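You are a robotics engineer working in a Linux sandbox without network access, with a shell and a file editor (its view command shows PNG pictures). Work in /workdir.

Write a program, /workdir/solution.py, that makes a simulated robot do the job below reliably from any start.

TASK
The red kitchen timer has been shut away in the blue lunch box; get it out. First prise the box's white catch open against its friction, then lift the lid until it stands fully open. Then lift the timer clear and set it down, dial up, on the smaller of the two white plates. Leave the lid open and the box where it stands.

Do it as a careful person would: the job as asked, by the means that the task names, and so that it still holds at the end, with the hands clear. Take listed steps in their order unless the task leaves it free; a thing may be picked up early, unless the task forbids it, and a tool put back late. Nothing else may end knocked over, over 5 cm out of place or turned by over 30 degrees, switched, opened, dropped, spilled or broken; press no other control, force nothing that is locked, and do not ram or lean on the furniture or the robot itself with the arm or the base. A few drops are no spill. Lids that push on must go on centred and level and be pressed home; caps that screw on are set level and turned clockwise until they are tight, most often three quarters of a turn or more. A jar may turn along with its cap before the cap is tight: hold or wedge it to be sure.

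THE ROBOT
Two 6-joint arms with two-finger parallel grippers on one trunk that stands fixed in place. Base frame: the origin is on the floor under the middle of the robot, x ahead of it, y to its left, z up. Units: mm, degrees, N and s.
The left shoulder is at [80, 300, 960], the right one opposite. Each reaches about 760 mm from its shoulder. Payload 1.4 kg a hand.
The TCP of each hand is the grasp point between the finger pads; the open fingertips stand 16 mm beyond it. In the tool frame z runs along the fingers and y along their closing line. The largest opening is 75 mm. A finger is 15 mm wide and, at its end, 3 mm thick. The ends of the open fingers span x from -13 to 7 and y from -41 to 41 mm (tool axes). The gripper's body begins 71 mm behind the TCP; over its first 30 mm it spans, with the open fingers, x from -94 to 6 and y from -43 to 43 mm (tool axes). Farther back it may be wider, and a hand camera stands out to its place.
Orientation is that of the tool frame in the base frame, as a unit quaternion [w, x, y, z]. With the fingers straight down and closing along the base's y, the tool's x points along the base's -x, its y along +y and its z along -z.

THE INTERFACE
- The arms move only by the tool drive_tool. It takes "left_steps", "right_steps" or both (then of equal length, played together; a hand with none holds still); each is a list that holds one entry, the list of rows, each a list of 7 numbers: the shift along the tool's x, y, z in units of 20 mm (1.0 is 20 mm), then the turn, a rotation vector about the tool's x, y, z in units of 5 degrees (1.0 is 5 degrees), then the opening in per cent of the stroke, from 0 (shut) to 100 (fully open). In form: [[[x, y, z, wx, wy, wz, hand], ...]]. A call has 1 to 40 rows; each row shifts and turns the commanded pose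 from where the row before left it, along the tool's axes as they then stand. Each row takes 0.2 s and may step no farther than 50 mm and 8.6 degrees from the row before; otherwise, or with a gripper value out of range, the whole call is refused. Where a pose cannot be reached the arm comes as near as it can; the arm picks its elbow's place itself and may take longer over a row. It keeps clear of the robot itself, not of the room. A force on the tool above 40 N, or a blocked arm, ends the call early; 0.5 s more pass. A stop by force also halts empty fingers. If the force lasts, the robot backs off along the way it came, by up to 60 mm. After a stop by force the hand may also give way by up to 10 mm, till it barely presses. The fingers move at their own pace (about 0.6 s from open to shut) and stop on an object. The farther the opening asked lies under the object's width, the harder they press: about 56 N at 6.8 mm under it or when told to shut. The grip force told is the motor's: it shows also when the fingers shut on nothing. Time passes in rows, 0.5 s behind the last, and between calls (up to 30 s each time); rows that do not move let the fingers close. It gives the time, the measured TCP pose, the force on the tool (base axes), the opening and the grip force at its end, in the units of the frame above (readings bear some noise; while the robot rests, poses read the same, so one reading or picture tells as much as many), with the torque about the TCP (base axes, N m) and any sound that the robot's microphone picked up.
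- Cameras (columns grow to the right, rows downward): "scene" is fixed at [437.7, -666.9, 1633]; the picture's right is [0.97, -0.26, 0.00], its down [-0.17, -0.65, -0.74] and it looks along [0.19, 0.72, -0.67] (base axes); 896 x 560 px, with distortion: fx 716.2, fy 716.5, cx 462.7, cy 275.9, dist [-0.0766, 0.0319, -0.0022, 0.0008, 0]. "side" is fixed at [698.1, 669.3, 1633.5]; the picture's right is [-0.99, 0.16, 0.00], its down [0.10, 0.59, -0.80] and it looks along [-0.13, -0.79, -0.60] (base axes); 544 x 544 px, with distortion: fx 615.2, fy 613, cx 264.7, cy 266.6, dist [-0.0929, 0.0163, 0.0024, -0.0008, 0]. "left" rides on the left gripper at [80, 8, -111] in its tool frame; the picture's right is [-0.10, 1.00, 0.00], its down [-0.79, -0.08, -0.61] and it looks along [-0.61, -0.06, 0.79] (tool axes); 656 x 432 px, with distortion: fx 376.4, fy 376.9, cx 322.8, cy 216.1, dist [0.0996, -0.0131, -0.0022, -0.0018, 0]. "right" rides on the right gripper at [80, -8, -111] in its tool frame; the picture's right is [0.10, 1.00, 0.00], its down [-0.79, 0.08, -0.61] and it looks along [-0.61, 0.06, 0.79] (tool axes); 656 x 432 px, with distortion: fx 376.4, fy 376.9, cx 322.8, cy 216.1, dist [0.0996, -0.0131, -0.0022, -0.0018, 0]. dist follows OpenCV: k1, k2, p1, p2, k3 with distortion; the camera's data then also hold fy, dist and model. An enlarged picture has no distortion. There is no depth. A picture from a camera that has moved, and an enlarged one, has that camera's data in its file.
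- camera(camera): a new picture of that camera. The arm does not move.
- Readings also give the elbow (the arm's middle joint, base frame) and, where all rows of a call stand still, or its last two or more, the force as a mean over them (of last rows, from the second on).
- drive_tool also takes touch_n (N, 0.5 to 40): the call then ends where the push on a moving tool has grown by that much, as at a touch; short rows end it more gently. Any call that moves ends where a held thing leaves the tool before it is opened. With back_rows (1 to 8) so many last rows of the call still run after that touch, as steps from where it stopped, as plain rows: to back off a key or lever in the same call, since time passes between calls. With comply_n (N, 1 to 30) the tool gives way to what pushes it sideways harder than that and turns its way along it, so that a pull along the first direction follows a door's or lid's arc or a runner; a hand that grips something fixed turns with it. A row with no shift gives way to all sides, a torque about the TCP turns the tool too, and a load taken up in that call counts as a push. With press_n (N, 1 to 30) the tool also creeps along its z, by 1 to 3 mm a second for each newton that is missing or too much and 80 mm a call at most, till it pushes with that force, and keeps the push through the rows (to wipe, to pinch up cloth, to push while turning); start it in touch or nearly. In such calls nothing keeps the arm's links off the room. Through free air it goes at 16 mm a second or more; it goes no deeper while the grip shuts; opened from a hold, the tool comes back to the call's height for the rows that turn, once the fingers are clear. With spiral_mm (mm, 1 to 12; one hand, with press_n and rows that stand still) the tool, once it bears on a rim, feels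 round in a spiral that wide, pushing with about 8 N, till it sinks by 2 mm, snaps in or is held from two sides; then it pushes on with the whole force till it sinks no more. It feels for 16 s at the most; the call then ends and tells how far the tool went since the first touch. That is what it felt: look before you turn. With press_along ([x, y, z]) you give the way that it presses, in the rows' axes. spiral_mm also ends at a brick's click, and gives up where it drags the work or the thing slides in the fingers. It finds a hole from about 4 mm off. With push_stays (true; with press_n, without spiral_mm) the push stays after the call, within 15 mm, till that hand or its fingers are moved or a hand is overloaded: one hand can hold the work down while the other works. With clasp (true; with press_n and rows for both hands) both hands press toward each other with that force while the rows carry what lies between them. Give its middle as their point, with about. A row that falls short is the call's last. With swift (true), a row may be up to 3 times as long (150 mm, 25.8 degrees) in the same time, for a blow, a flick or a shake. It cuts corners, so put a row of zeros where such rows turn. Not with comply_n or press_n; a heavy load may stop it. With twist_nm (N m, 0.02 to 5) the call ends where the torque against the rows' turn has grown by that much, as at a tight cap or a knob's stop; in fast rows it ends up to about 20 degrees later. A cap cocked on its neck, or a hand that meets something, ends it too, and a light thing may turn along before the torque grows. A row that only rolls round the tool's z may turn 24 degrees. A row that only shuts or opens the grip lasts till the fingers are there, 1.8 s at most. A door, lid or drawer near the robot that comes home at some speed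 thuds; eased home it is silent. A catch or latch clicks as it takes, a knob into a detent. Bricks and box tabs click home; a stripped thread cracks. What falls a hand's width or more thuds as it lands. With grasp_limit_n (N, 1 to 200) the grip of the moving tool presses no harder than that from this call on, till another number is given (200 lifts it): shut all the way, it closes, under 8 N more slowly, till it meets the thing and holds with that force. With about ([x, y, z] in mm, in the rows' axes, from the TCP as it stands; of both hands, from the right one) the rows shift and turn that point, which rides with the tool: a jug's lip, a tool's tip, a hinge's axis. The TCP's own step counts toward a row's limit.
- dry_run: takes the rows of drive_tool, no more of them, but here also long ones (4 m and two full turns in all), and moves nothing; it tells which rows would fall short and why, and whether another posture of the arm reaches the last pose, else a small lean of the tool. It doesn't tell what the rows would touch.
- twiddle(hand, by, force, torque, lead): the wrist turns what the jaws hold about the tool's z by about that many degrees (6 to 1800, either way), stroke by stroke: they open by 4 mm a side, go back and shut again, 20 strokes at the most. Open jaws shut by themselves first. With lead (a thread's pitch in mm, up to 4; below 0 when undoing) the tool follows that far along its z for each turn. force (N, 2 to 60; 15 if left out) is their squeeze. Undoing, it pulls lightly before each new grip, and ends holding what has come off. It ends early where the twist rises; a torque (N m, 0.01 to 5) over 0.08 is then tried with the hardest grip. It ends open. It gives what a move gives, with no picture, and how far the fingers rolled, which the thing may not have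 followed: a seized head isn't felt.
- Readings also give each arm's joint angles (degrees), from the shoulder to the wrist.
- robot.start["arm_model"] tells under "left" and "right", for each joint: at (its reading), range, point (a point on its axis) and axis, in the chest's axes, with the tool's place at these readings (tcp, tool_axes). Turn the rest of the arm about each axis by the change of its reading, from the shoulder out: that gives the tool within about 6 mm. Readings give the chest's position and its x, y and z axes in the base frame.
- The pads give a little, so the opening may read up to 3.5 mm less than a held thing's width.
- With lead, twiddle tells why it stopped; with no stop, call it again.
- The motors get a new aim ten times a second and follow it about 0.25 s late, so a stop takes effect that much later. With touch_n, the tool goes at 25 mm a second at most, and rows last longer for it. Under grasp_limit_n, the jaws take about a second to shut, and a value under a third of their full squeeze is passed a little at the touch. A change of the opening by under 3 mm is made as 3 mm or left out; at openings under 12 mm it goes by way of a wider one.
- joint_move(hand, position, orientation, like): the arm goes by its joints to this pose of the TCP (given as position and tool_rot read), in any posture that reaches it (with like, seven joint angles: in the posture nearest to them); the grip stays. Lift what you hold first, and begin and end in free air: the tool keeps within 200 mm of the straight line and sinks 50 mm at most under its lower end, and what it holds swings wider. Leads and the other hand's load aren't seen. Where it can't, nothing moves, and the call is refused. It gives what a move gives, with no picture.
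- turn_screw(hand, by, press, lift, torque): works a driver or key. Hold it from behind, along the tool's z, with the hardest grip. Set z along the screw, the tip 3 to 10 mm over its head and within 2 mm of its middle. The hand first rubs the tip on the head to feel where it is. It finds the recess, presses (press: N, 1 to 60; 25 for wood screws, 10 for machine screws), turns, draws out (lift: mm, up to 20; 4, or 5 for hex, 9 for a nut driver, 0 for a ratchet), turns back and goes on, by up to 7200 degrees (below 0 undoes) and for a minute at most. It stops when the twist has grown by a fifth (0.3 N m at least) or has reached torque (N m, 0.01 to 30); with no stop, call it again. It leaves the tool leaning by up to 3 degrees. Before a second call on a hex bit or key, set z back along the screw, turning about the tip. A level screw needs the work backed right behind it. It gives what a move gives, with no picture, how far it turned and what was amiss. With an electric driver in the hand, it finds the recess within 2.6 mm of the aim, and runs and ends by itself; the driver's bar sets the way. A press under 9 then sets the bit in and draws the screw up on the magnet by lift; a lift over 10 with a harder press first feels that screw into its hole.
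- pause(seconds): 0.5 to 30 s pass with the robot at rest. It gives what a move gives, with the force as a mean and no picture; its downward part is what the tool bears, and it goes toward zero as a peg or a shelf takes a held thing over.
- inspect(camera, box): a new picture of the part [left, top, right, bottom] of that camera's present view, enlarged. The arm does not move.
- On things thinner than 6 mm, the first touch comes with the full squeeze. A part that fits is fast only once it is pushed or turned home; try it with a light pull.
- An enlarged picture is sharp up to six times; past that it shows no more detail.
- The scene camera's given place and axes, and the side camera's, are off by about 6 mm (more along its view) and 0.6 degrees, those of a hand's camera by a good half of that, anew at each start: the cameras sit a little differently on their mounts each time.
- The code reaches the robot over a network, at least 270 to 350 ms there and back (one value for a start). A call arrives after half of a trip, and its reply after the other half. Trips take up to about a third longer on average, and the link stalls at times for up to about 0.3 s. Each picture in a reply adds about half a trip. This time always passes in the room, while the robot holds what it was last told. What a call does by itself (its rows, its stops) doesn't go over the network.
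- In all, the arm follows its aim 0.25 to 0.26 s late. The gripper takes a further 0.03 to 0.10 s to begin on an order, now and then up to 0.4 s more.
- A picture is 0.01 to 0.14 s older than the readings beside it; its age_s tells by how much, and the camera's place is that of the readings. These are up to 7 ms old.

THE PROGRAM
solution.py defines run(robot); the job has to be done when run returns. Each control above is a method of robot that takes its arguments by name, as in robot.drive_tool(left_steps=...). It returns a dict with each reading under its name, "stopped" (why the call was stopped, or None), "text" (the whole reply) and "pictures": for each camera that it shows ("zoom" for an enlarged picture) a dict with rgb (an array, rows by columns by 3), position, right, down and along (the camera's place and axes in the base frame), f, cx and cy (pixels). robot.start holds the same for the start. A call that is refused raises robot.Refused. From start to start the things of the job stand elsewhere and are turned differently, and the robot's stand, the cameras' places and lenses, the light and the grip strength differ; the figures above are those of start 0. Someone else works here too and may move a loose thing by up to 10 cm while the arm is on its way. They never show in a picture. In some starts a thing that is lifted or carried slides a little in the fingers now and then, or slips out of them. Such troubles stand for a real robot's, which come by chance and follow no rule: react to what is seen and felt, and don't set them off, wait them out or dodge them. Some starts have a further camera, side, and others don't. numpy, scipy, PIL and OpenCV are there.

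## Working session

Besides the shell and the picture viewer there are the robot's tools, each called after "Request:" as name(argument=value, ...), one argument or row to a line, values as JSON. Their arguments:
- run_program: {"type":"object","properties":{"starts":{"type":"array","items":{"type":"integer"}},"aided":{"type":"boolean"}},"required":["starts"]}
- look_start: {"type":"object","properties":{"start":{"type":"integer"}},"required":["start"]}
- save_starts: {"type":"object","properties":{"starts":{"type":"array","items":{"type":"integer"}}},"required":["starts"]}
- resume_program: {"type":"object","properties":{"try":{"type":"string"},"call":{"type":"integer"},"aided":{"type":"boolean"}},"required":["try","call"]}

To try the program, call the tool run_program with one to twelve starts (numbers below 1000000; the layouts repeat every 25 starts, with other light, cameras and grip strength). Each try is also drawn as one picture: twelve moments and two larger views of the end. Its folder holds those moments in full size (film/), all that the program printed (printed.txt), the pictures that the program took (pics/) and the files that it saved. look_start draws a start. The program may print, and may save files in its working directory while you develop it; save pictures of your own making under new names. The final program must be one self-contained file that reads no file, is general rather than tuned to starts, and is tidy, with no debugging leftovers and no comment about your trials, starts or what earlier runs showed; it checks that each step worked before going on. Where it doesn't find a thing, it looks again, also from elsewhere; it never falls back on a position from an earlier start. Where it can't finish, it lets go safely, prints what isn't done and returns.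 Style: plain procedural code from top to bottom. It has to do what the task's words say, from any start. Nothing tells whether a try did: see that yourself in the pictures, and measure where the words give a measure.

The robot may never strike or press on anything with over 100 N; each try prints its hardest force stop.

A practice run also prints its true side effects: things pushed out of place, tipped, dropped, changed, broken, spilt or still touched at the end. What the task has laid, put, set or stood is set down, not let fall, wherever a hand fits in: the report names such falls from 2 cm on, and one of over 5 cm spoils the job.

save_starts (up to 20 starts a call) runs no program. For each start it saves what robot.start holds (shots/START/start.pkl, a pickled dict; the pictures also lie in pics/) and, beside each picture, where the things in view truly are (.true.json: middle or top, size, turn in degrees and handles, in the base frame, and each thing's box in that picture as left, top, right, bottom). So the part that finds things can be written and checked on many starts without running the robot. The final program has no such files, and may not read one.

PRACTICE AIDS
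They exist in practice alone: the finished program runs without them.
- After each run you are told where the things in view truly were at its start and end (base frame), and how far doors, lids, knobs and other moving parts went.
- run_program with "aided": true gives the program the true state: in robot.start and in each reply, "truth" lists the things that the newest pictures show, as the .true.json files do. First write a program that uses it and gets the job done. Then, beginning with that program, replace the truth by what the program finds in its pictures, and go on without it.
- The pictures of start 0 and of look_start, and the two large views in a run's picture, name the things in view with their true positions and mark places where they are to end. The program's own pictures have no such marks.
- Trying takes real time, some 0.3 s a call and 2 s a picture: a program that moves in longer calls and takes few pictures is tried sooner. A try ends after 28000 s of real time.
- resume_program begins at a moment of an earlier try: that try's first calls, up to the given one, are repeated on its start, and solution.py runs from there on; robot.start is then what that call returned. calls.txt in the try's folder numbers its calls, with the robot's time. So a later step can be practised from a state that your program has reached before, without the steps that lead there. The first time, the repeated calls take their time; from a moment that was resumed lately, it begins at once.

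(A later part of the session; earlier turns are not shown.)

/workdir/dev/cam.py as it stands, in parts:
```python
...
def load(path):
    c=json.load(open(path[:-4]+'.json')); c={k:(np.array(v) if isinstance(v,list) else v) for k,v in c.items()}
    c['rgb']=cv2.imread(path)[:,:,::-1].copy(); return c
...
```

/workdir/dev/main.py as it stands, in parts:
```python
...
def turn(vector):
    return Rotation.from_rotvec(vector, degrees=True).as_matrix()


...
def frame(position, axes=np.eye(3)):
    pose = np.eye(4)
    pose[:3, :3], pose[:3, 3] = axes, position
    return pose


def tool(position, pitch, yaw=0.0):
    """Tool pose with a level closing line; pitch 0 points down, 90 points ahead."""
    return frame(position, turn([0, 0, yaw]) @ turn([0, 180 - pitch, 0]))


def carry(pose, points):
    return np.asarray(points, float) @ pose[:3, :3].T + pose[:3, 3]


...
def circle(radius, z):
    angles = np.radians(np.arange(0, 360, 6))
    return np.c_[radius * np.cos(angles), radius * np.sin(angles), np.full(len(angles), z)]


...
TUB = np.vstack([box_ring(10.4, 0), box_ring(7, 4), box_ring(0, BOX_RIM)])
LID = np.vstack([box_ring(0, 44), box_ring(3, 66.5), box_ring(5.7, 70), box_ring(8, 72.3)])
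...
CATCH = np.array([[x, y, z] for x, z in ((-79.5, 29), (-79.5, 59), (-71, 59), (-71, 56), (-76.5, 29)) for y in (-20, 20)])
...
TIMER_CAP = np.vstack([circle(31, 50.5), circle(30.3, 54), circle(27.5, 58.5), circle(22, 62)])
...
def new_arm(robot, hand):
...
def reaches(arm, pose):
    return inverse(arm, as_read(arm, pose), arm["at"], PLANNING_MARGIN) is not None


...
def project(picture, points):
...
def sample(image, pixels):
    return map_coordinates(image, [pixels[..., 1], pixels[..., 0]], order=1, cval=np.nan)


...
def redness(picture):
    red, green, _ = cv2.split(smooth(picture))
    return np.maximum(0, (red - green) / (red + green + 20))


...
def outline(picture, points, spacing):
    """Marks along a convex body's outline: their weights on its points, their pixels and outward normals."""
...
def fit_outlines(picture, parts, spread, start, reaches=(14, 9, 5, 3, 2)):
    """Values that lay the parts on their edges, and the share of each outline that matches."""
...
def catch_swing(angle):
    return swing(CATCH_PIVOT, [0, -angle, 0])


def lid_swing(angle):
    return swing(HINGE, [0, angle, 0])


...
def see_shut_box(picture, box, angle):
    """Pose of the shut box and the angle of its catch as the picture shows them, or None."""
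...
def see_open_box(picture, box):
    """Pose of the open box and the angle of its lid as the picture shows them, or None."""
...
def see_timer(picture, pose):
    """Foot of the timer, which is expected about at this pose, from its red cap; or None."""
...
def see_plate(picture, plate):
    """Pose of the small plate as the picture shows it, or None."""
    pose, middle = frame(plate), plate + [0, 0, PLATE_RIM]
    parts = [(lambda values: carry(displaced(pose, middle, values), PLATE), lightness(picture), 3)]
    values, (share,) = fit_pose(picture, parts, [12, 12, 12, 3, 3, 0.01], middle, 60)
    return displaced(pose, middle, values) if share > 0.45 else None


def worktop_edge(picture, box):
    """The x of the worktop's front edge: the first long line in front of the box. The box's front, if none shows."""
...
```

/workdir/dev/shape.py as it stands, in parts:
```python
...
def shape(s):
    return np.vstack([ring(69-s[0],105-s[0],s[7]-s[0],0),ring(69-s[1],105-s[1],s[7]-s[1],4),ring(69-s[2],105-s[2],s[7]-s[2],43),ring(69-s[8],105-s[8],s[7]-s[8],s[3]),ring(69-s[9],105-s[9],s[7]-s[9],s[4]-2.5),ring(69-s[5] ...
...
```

View /tmp/a.png

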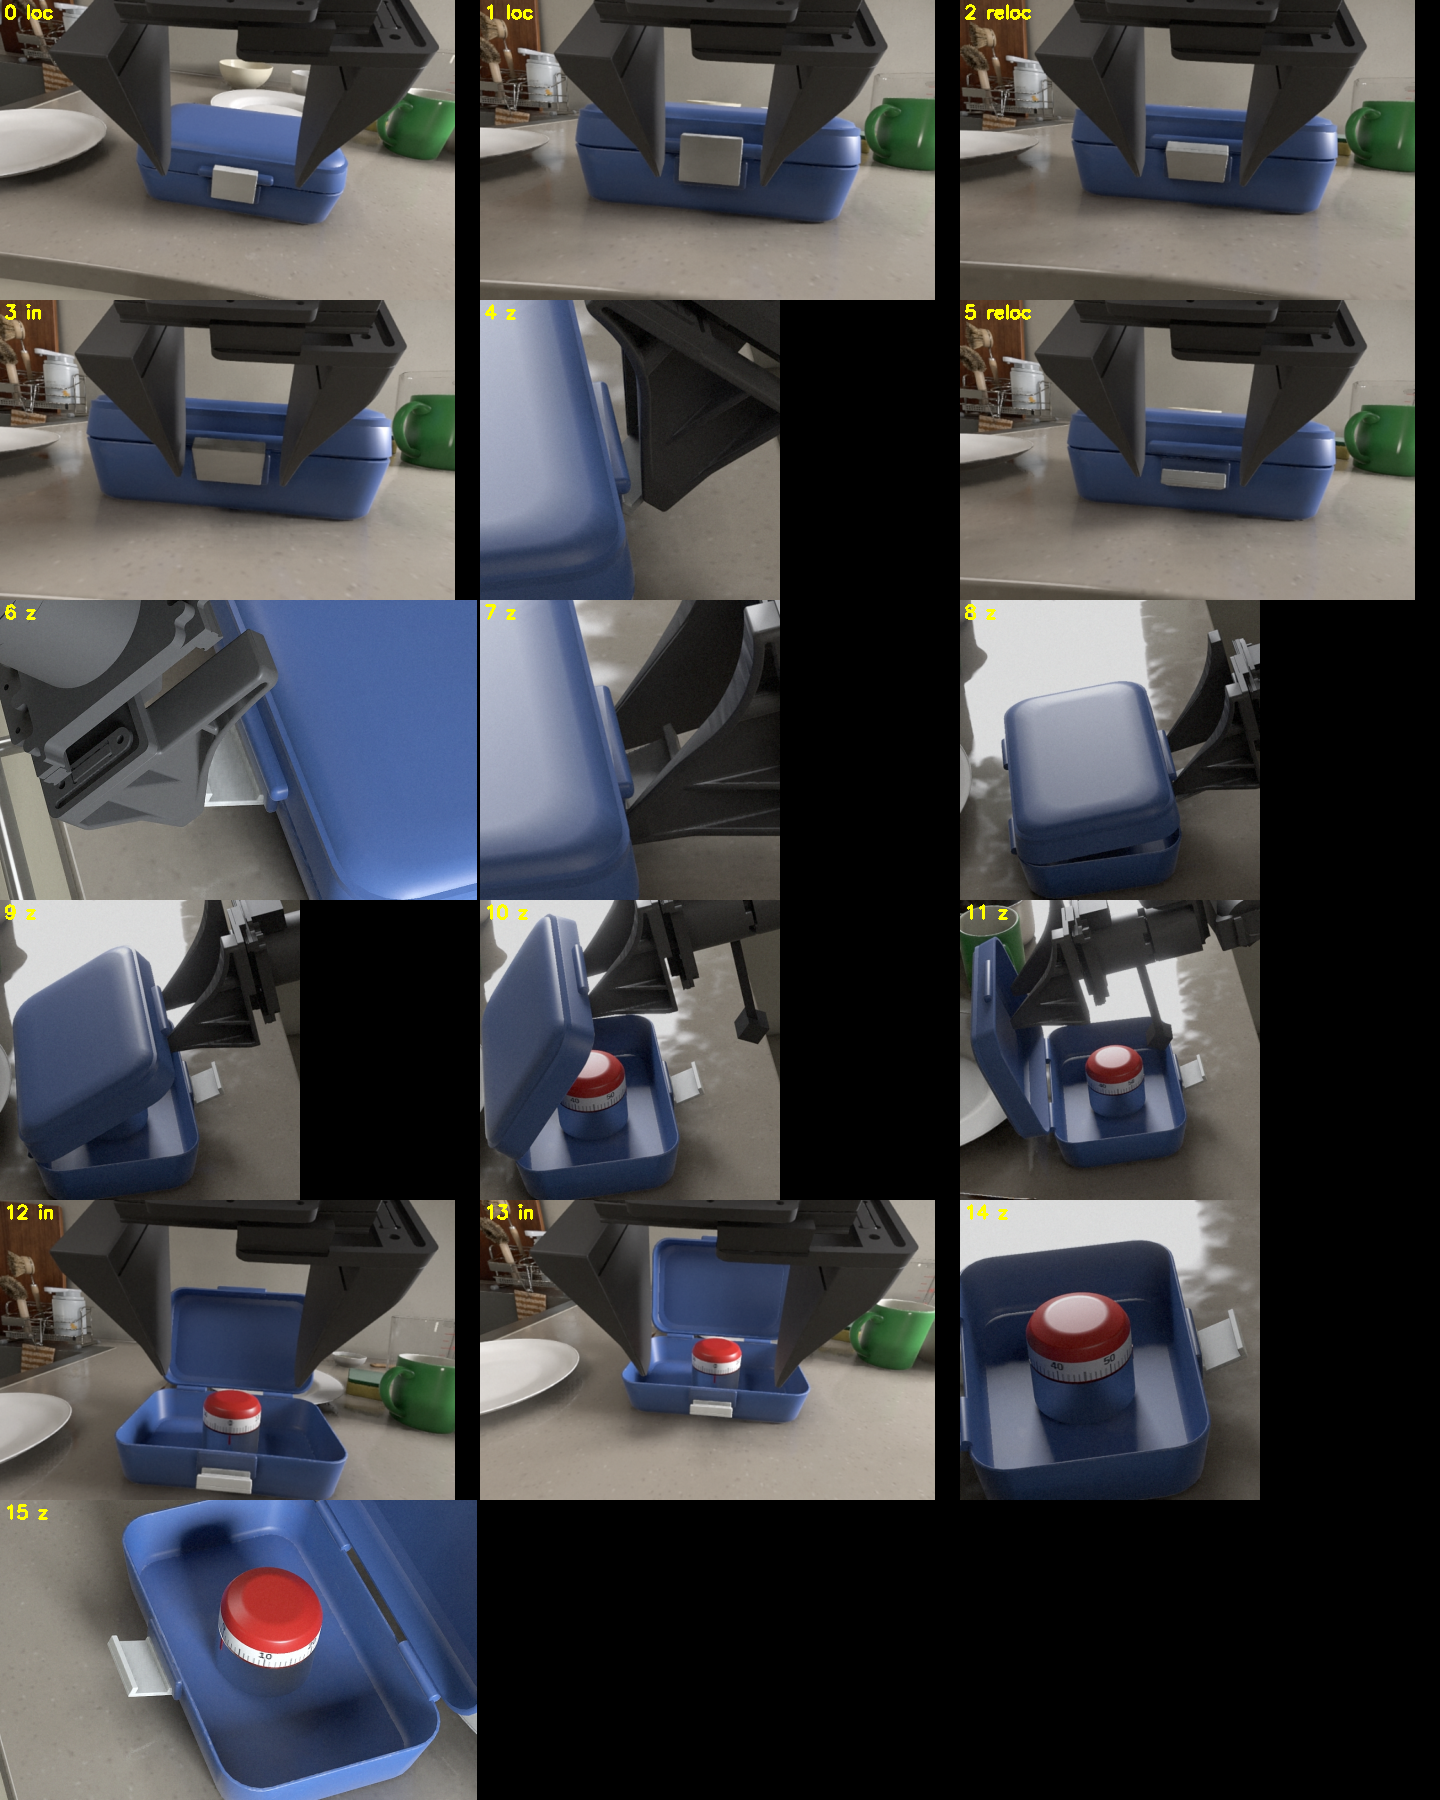

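View /workdir/start0/pics/000_scene.png

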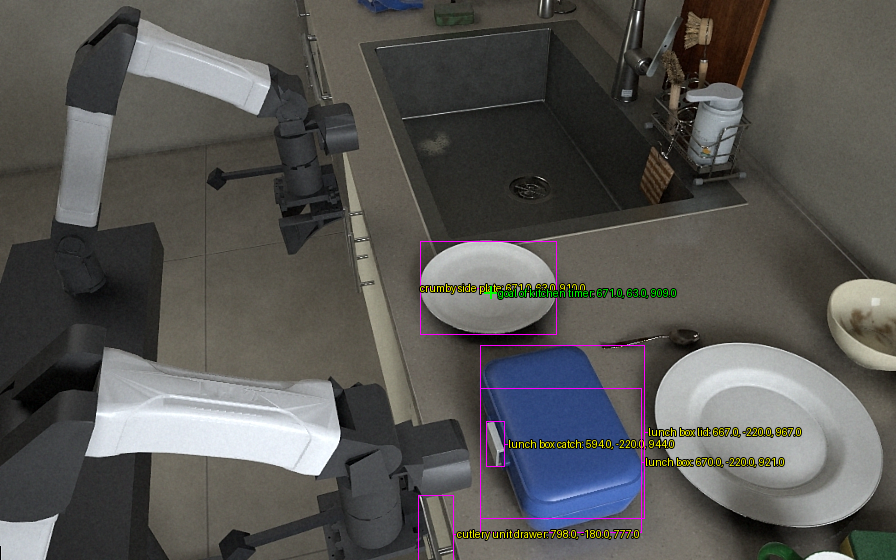

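```bash
cd /workdir/dev; cat > t2.py <<'E'
from main import *
import main, pickle, time
np.set_printoptions(precision=1,suppress=True,linewidth=170)
L=pickle.load(open('../runs/007_start0/log.pkl','rb'))
fo=main.fit_outlines; last=[]
def spy(*a,**k):
    r=fo(*a,**k); last.append(r); return r
main.fit_outlines=spy
def draw(p,polys,name,crop=None,z=2):
    im=cv2.resize(p['rgb'][:,:,::-1],None,fx=z,fy=z,interpolation=cv2.INTER_CUBIC)
    for P in polys:
        _,px,_=outline(p,P,3)
        for u,v in px: cv2.circle(im,(int((u+.5)*z),int((v+.5)*z)),1,(0,255,0),-1)
    if 'mounted' in p: im=im[::-1,::-1]
    cv2.imwrite(name,im)
for k,a in ((0,0),(1,0),(2,39),(5,68)):
    tag,p,e=L[k]; t=time.time(); r=see_shut_box(p,e['box'],a); print(k,last[-1][0],np.array(last[-1][1])*100,time.time()-t)
    print('edge',worktop_edge(p,e['box']))
box=frame([704,-218,900],turn([0,0,2]))
for k in (12,13):
    tag,p,e=L[k]; r=see_open_box(p,box); print(k,last[-1][0],np.array(last[-1][1])*100)
    t=see_timer(p,r[0]@frame([0,0,4])); print(last[-1][0],np.array(last[-1][1])*100, carry(np.linalg.inv(r[0]),t))
    pl=see_plate(p,np.array([671,63,900.])); print(last[-1][0],np.array(last[-1][1])*100)
    draw(p,[carry(r[0],TUB),carry(r[0]@lid_swing(r[1]),LID),carry(r[0]@catch_swing(70),CATCH),TIMER_CAP+t],f'/tmp/o{k}.png')
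for k in (14,15):
    tag,p,e=L[k]; t=see_timer(p,frame([702,-218,904]));  print(last[-1][0],np.array(last[-1][1])*100)
    draw(p,[TIMER_CAP+t if t is not None else TIMER_CAP+[702,-218,904]+last[-1][0]],f'/tmp/o{k}.png',z=1)
E
python3 t2.py; python3 -c "
import cv2,numpy as np
a=[cv2.imread(f'/tmp/o{k}.png') for k in (12,13,14,15)]
print([x.shape for x in a])
top=np.hstack([a[0][200:864,250:1050],a[1][50:714,250:1050]])
b=[np.pad(x[:560,:800],((0,max(0,560-x.shape[0])),(0,max(0,800-x.shape[1])),(0,0))) for x in a[2:]]
cv2.imwrite('/tmp/a.png',np.vstack([top,np.hstack(b)]))"
```

```text
0 [-0. -0. -0. -0.  0. -0. -0.] [80.3 82.9] 0.11260628700256348
edge 529.0
1 [-0.1 -0.   0.1 -0.   0.   0.   2.5] [74.4 72.3] 0.2010664939880371
edge 530.0
2 [ 0. -0.  0.  0.  0. -0. -0.] [ 74.7 100. ] 0.10147380828857422
edge 529.5021438998515
5 [ 0.  -0.  -0.   0.   0.   0.  -0.1] [ 73.8 100. ] 0.11830258369445801
edge 530.5208457863772
12 [-1.1  0.2 -0.4 -0.3  0.6 -0.2  3.2] [46.2 50.9 20.3]
[ 5.4  0.3 -3.7] [71.] [5.5 0.1 0.3]
[-2.9 -4.7  0.8 -0.1  0.3 -0. ] [46.8]
13 [-1.1  0.2 -3.8 -0.4  0.5 -0.3  3.1] [48.8 49.  13.7]
[ 5.3  0.1 -3.6] [77.9] [ 5.3 -0.   0.4]
[-4.4 -4.7 -1.8  0.1  0.5 -0. ] [84.2]
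[ -5.1   4.4 -10. ] [38.7]
[-0.9  3.9  0.7] [98.9]
[(864, 1312, 3), (864, 1312, 3), (544, 544, 3), (563, 896, 3)]
```

View /tmp/a.png

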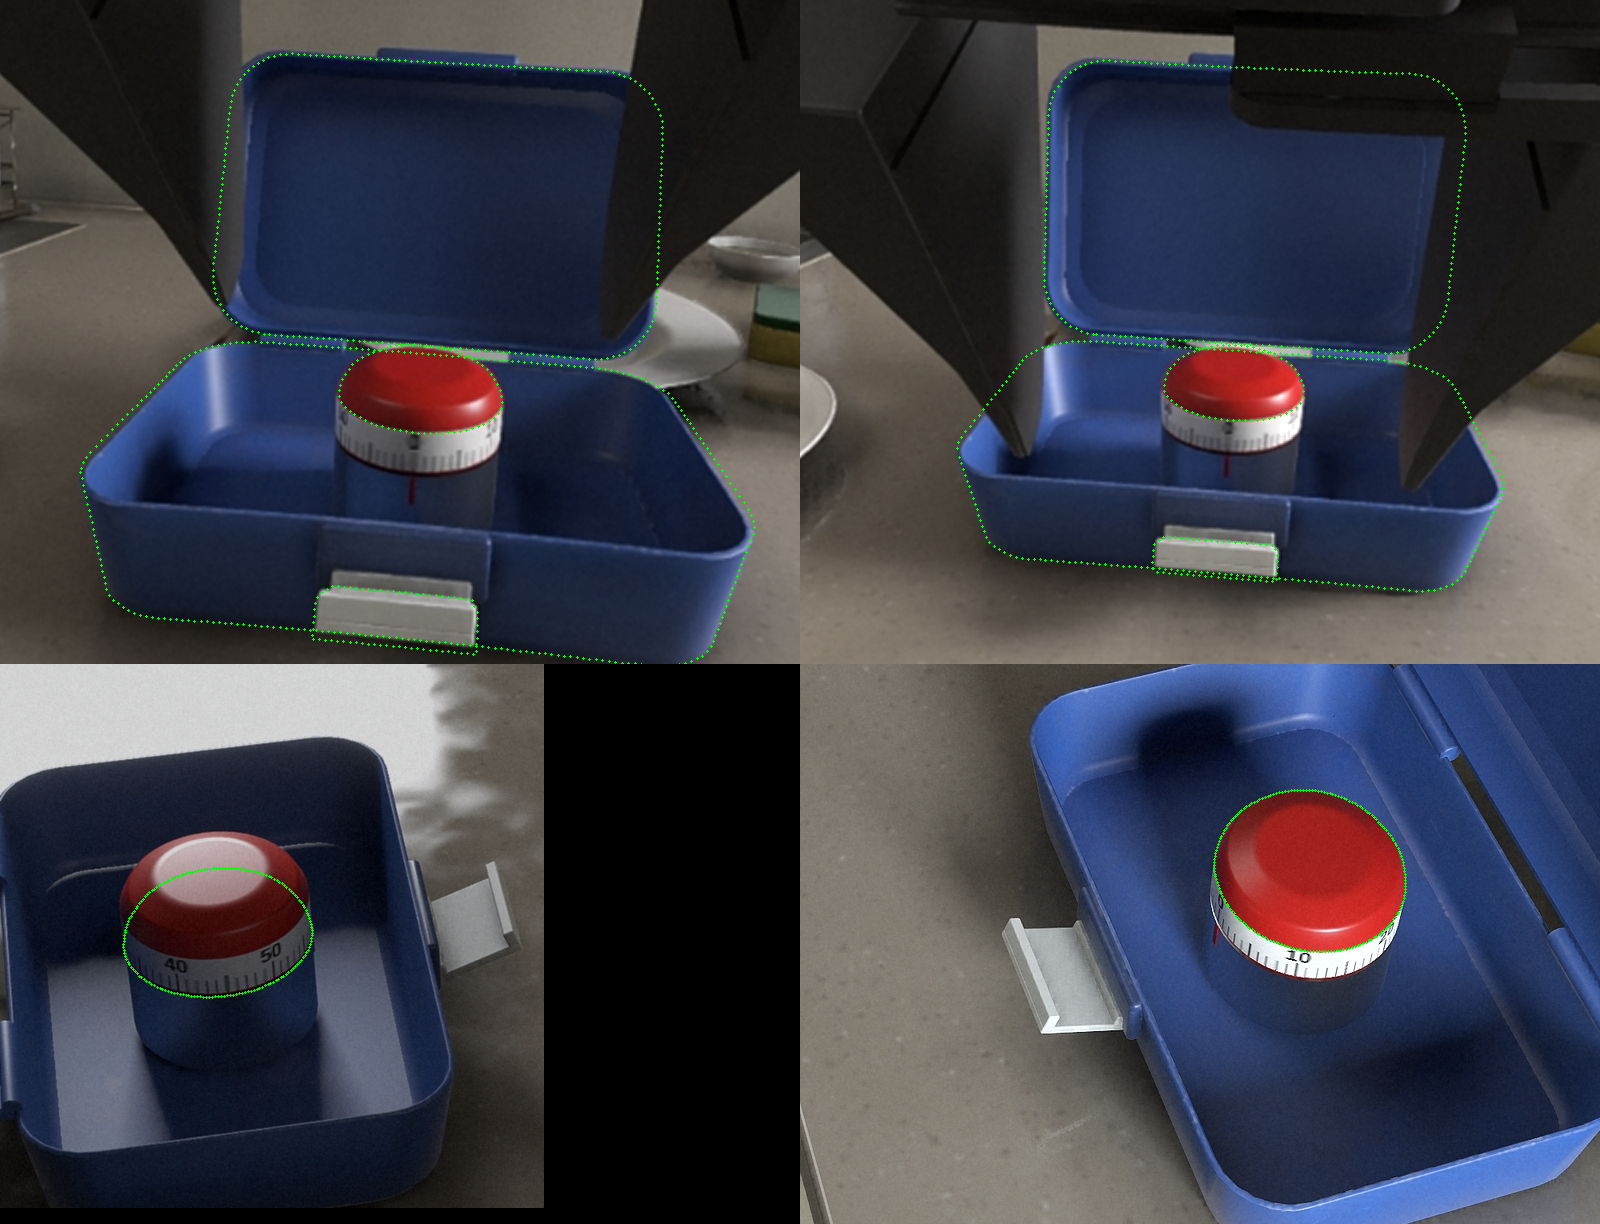

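```bash
cd /workdir/dev; cat > t3.py <<'E'
from main import *
import main, pickle, time
np.set_printoptions(precision=2,suppress=True,linewidth=170)
L=pickle.load(open('../runs/007_start0/log.pkl','rb'))
box=frame([704,-218,900],turn([0,0,2]))
def cap(v): return np.vstack([circle(30.3+v[0],50.5+v[1]),circle(29.5+v[2],55),circle(27+v[3],59),circle(22+v[4],62+v[5])])
for k in (12,13):
    tag,p,e=L[k]; r=see_open_box(p,box)
    t=carry(r[0],[-2,0,4])
    v,s=fit_outlines(p,[(lambda v:cap(v)+t+[0,v[6],0],redness(p),1)],[2,2,2,2,2,1,2],np.zeros(7),(5,3,2,2)); print(v,s)
    # profile of colours down the front of the timer
    zs=np.arange(20,60,1.); d=p['pose'][:3,3]-t; d[2]=0; d/=np.linalg.norm(d); d=turn([0,0,25])@d
    px=project(p,t+31*d+np.c_[0*zs,0*zs,zs]); print([(int(z),int(100*a),int(b)) for z,a,b in zip(zs,sample(redness(p),px),sample(p['rgb'].mean(2),px))])
p=L[15][1]; t=np.array([702-.9,-218+3.9,904.7])
v,s=fit_outlines(p,[(lambda v:cap(v)+t+[v[7],v[6],0],redness(p),1)],[2,1,2,2,2,1,5,5],np.zeros(8),(5,3,2,2)); print(v,s)
E
python3 t3.py
```

```text
[ 0.38  0.58  0.05 -0.76 -3.52 -0.22 -0.09] [np.float64(0.7549019607843137)]
[(20, 0, 39), (21, 0, 40), (22, 0, 40), (23, 0, 41), (24, 0, 41), (25, 0, 40), (26, 0, 40), (27, 0, 41), (28, 0, 40), (29, 0, 41), (30, 0, 42), (31, 0, 41), (32, 0, 40), (33, 0, 39), (34, 1, 38), (35, 10, 34), (36, 17, 36), (37, 9, 106), (38, 3, 158), (39, 0, 162), (40, 0, 169), (41, 0, 170), (42, 0, 166), (43, 0, 165), (44, 0, 172), (45, 0, 180), (46, 0, 183), (47, 0, 185), (48, 0, 188), (49, 1, 191), (50, 4, 196), (51, 18, 143), (52, 43, 77), (53, 55, 75), (54, 54, 78), (55, 51, 84), (56, 47, 90), (57, 43, 98), (58, 39, 105), (59, 37, 116)]
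[ 0.38  0.69  0.21 -2.01  0.    0.   -0.01] [np.float64(0.9257142857142857)]
[(20, 0, 45), (21, 0, 48), (22, 0, 49), (23, 0, 49), (24, 0, 50), (25, 0, 50), (26, 0, 50), (27, 0, 50), (28, 0, 50), (29, 0, 51), (30, 0, 51), (31, 0, 50), (32, 0, 50), (33, 0, 50), (34, 1, 49), (35, 7, 38), (36, 10, 57), (37, 6, 133), (38, 3, 183), (39, 1, 189), (40, 0, 186), (41, 0, 190), (42, 0, 193), (43, 0, 199), (44, 0, 202), (45, 0, 212), (46, 0, 217), (47, 0, 219), (48, 0, 219), (49, 2, 223), (50, 6, 225), (51, 18, 157), (52, 38, 93), (53, 52, 86), (54, 53, 94), (55, 51, 97), (56, 48, 103), (57, 45, 111), (58, 41, 120), (59, 39, 132)]
[ 0.58  2.37  1.15  1.8  -0.    0.   -1.6  -0.94] [np.float64(1.0)]
```

```bash
cd /workdir/dev; sed -i 's/^TIMER_CAP = .*/TIMER_CAP = np.vstack([circle(30.6, 51.2), circle(29.5, 55), circle(26, 59), circle(18.5, 61.8)])/' main.py; python3 t2.py | sed -n 9,14p
cat > t4.py <<'E'
from main import *
import pickle, json, types, time
np.set_printoptions(precision=0,suppress=True,linewidth=170)
s=pickle.load(open('../shots/0/start.pkl','rb')); rb=types.SimpleNamespace(start=s)
R=new_arm(rb,'right'); Lf=new_arm(rb,'left'); print(R['points'][0],R['range'].T)
for z in (937,946,976,1006):
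    for p in (35,40,45,50,54,58,65):
        ok=[r for r in range(400,760,4) if reaches(R,tool(np.r_[R['points'][0][:2]+r*np.array([np.cos(.4),np.sin(.4)]),z],p,np.degrees(.4)))]
        print(z,p,(ok[0],ok[-1]) if ok else None,end=' | ')
    print()
for i in range(20):
    T={t['name']:t for n in ('scene','side') for t in json.load(open(f'../shots/{i}/pics/000_{n}.true.json'))['things']}
    b=np.array(T['lunch box']['centre'][:2]); p=np.array(T['crumby side plate']['centre'][:2])
    print(i,b,p,[int(np.linalg.norm(q-a['points'][0][:2])) for a in (R,Lf) for q in (b,p)])
E
python3 t4.py; python3 -c "
import cv2,numpy as np
ims=[cv2.resize(cv2.imread(f'/workdir/shots/{i}/pics/000_side.png'),(400,400)) for i in (1,7,11,15,3,4,9,17)]
cv2.imwrite('/tmp/a.png',np.vstack([np.hstack(ims[:4]),np.hstack(ims[4:])]))"
```

```text
12 [-1.1  0.2 -0.4 -0.3  0.6 -0.2  3.2] [46.2 50.9 20.3]
[-2.3 -0.3 -0.6] [99.] [-2.3 -0.2  3.4]
[-2.9 -4.7  0.8 -0.1  0.3 -0. ] [46.8]
13 [-1.1  0.2 -3.8 -0.4  0.5 -0.3  3.1] [48.8 49.  13.7]
[-1.8 -0.3 -0.7] [100.] [-1.8 -0.3  3.2]
[-4.4 -4.7 -1.8  0.1  0.5 -0. ] [84.2]
[  60. -300.  919.] [[-148.  -88.    2.  -88.    2. -118.]
 [ 173.  118.  175.   88.  178.  118.]]
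937 35 (400, 596) | 937 40 (400, 620) | 937 45 (400, 640) | 937 50 (400, 664) | 937 54 (400, 680) | 937 58 (400, 696) | 937 65 (400, 720) | 
946 35 (400, 592) | 946 40 (400, 616) | 946 45 (400, 636) | 946 50 (400, 660) | 946 54 (400, 676) | 946 58 (400, 692) | 946 65 (400, 716) | 
976 35 (400, 576) | 976 40 (400, 600) | 976 45 (400, 624) | 976 50 (400, 648) | 976 54 (400, 664) | 976 58 (400, 684) | 976 65 (400, 708) | 
1006 35 (400, 560) | 1006 40 (400, 584) | 1006 45 (400, 612) | 1006 50 (400, 632) | 1006 54 (400, 652) | 1006 58 (400, 668) | 1006 65 (400, 700) | 
0 [ 670. -220.] [671.  63.] [615, 710, 801, 655]
1 [ 620. -170.] [680. 106.] [574, 740, 731, 649]
2 [ 670. -220.] [639.  60.] [615, 681, 801, 626]
3 [ 670. -170.] [665.  80.] [623, 714, 770, 643]
4 [ 620. -170.] [593. 115.] [574, 675, 731, 564]
5 [ 670. -120.] [616. 143.] [635, 710, 740, 577]
6 [ 670. -170.] [608.  83.] [623, 668, 770, 589]
7 [ 670. -120.] [701. 172.] [635, 795, 740, 653]
8 [ 670. -170.] [601. 127.] [623, 689, 770, 567]
9 [ 670. -170.] [632.  80.] [623, 686, 770, 612]
10 [ 670. -120.] [606. 124.] [635, 691, 740, 573]
11 [ 670. -120.] [636. 140.] [635, 724, 740, 597]
12 [ 620. -170.] [566.  95.] [574, 641, 731, 545]
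13 [ 620. -220.] [579.  21.] [565, 610, 764, 589]
14 [ 670. -120.] [616. 150.] [635, 715, 740, 575]
15 [ 670. -120.] [624. 152.] [635, 722, 740, 583]
16 [ 620. -120.] [610. 118.] [588, 690, 699, 579]
17 [ 620. -170.] [588.  75.] [574, 647, 731, 573]
18 [ 620. -120.] [595. 116.] [588, 677, 699, 565]
19 [ 620. -120.] [601. 143.] [588, 699, 699, 563]
```

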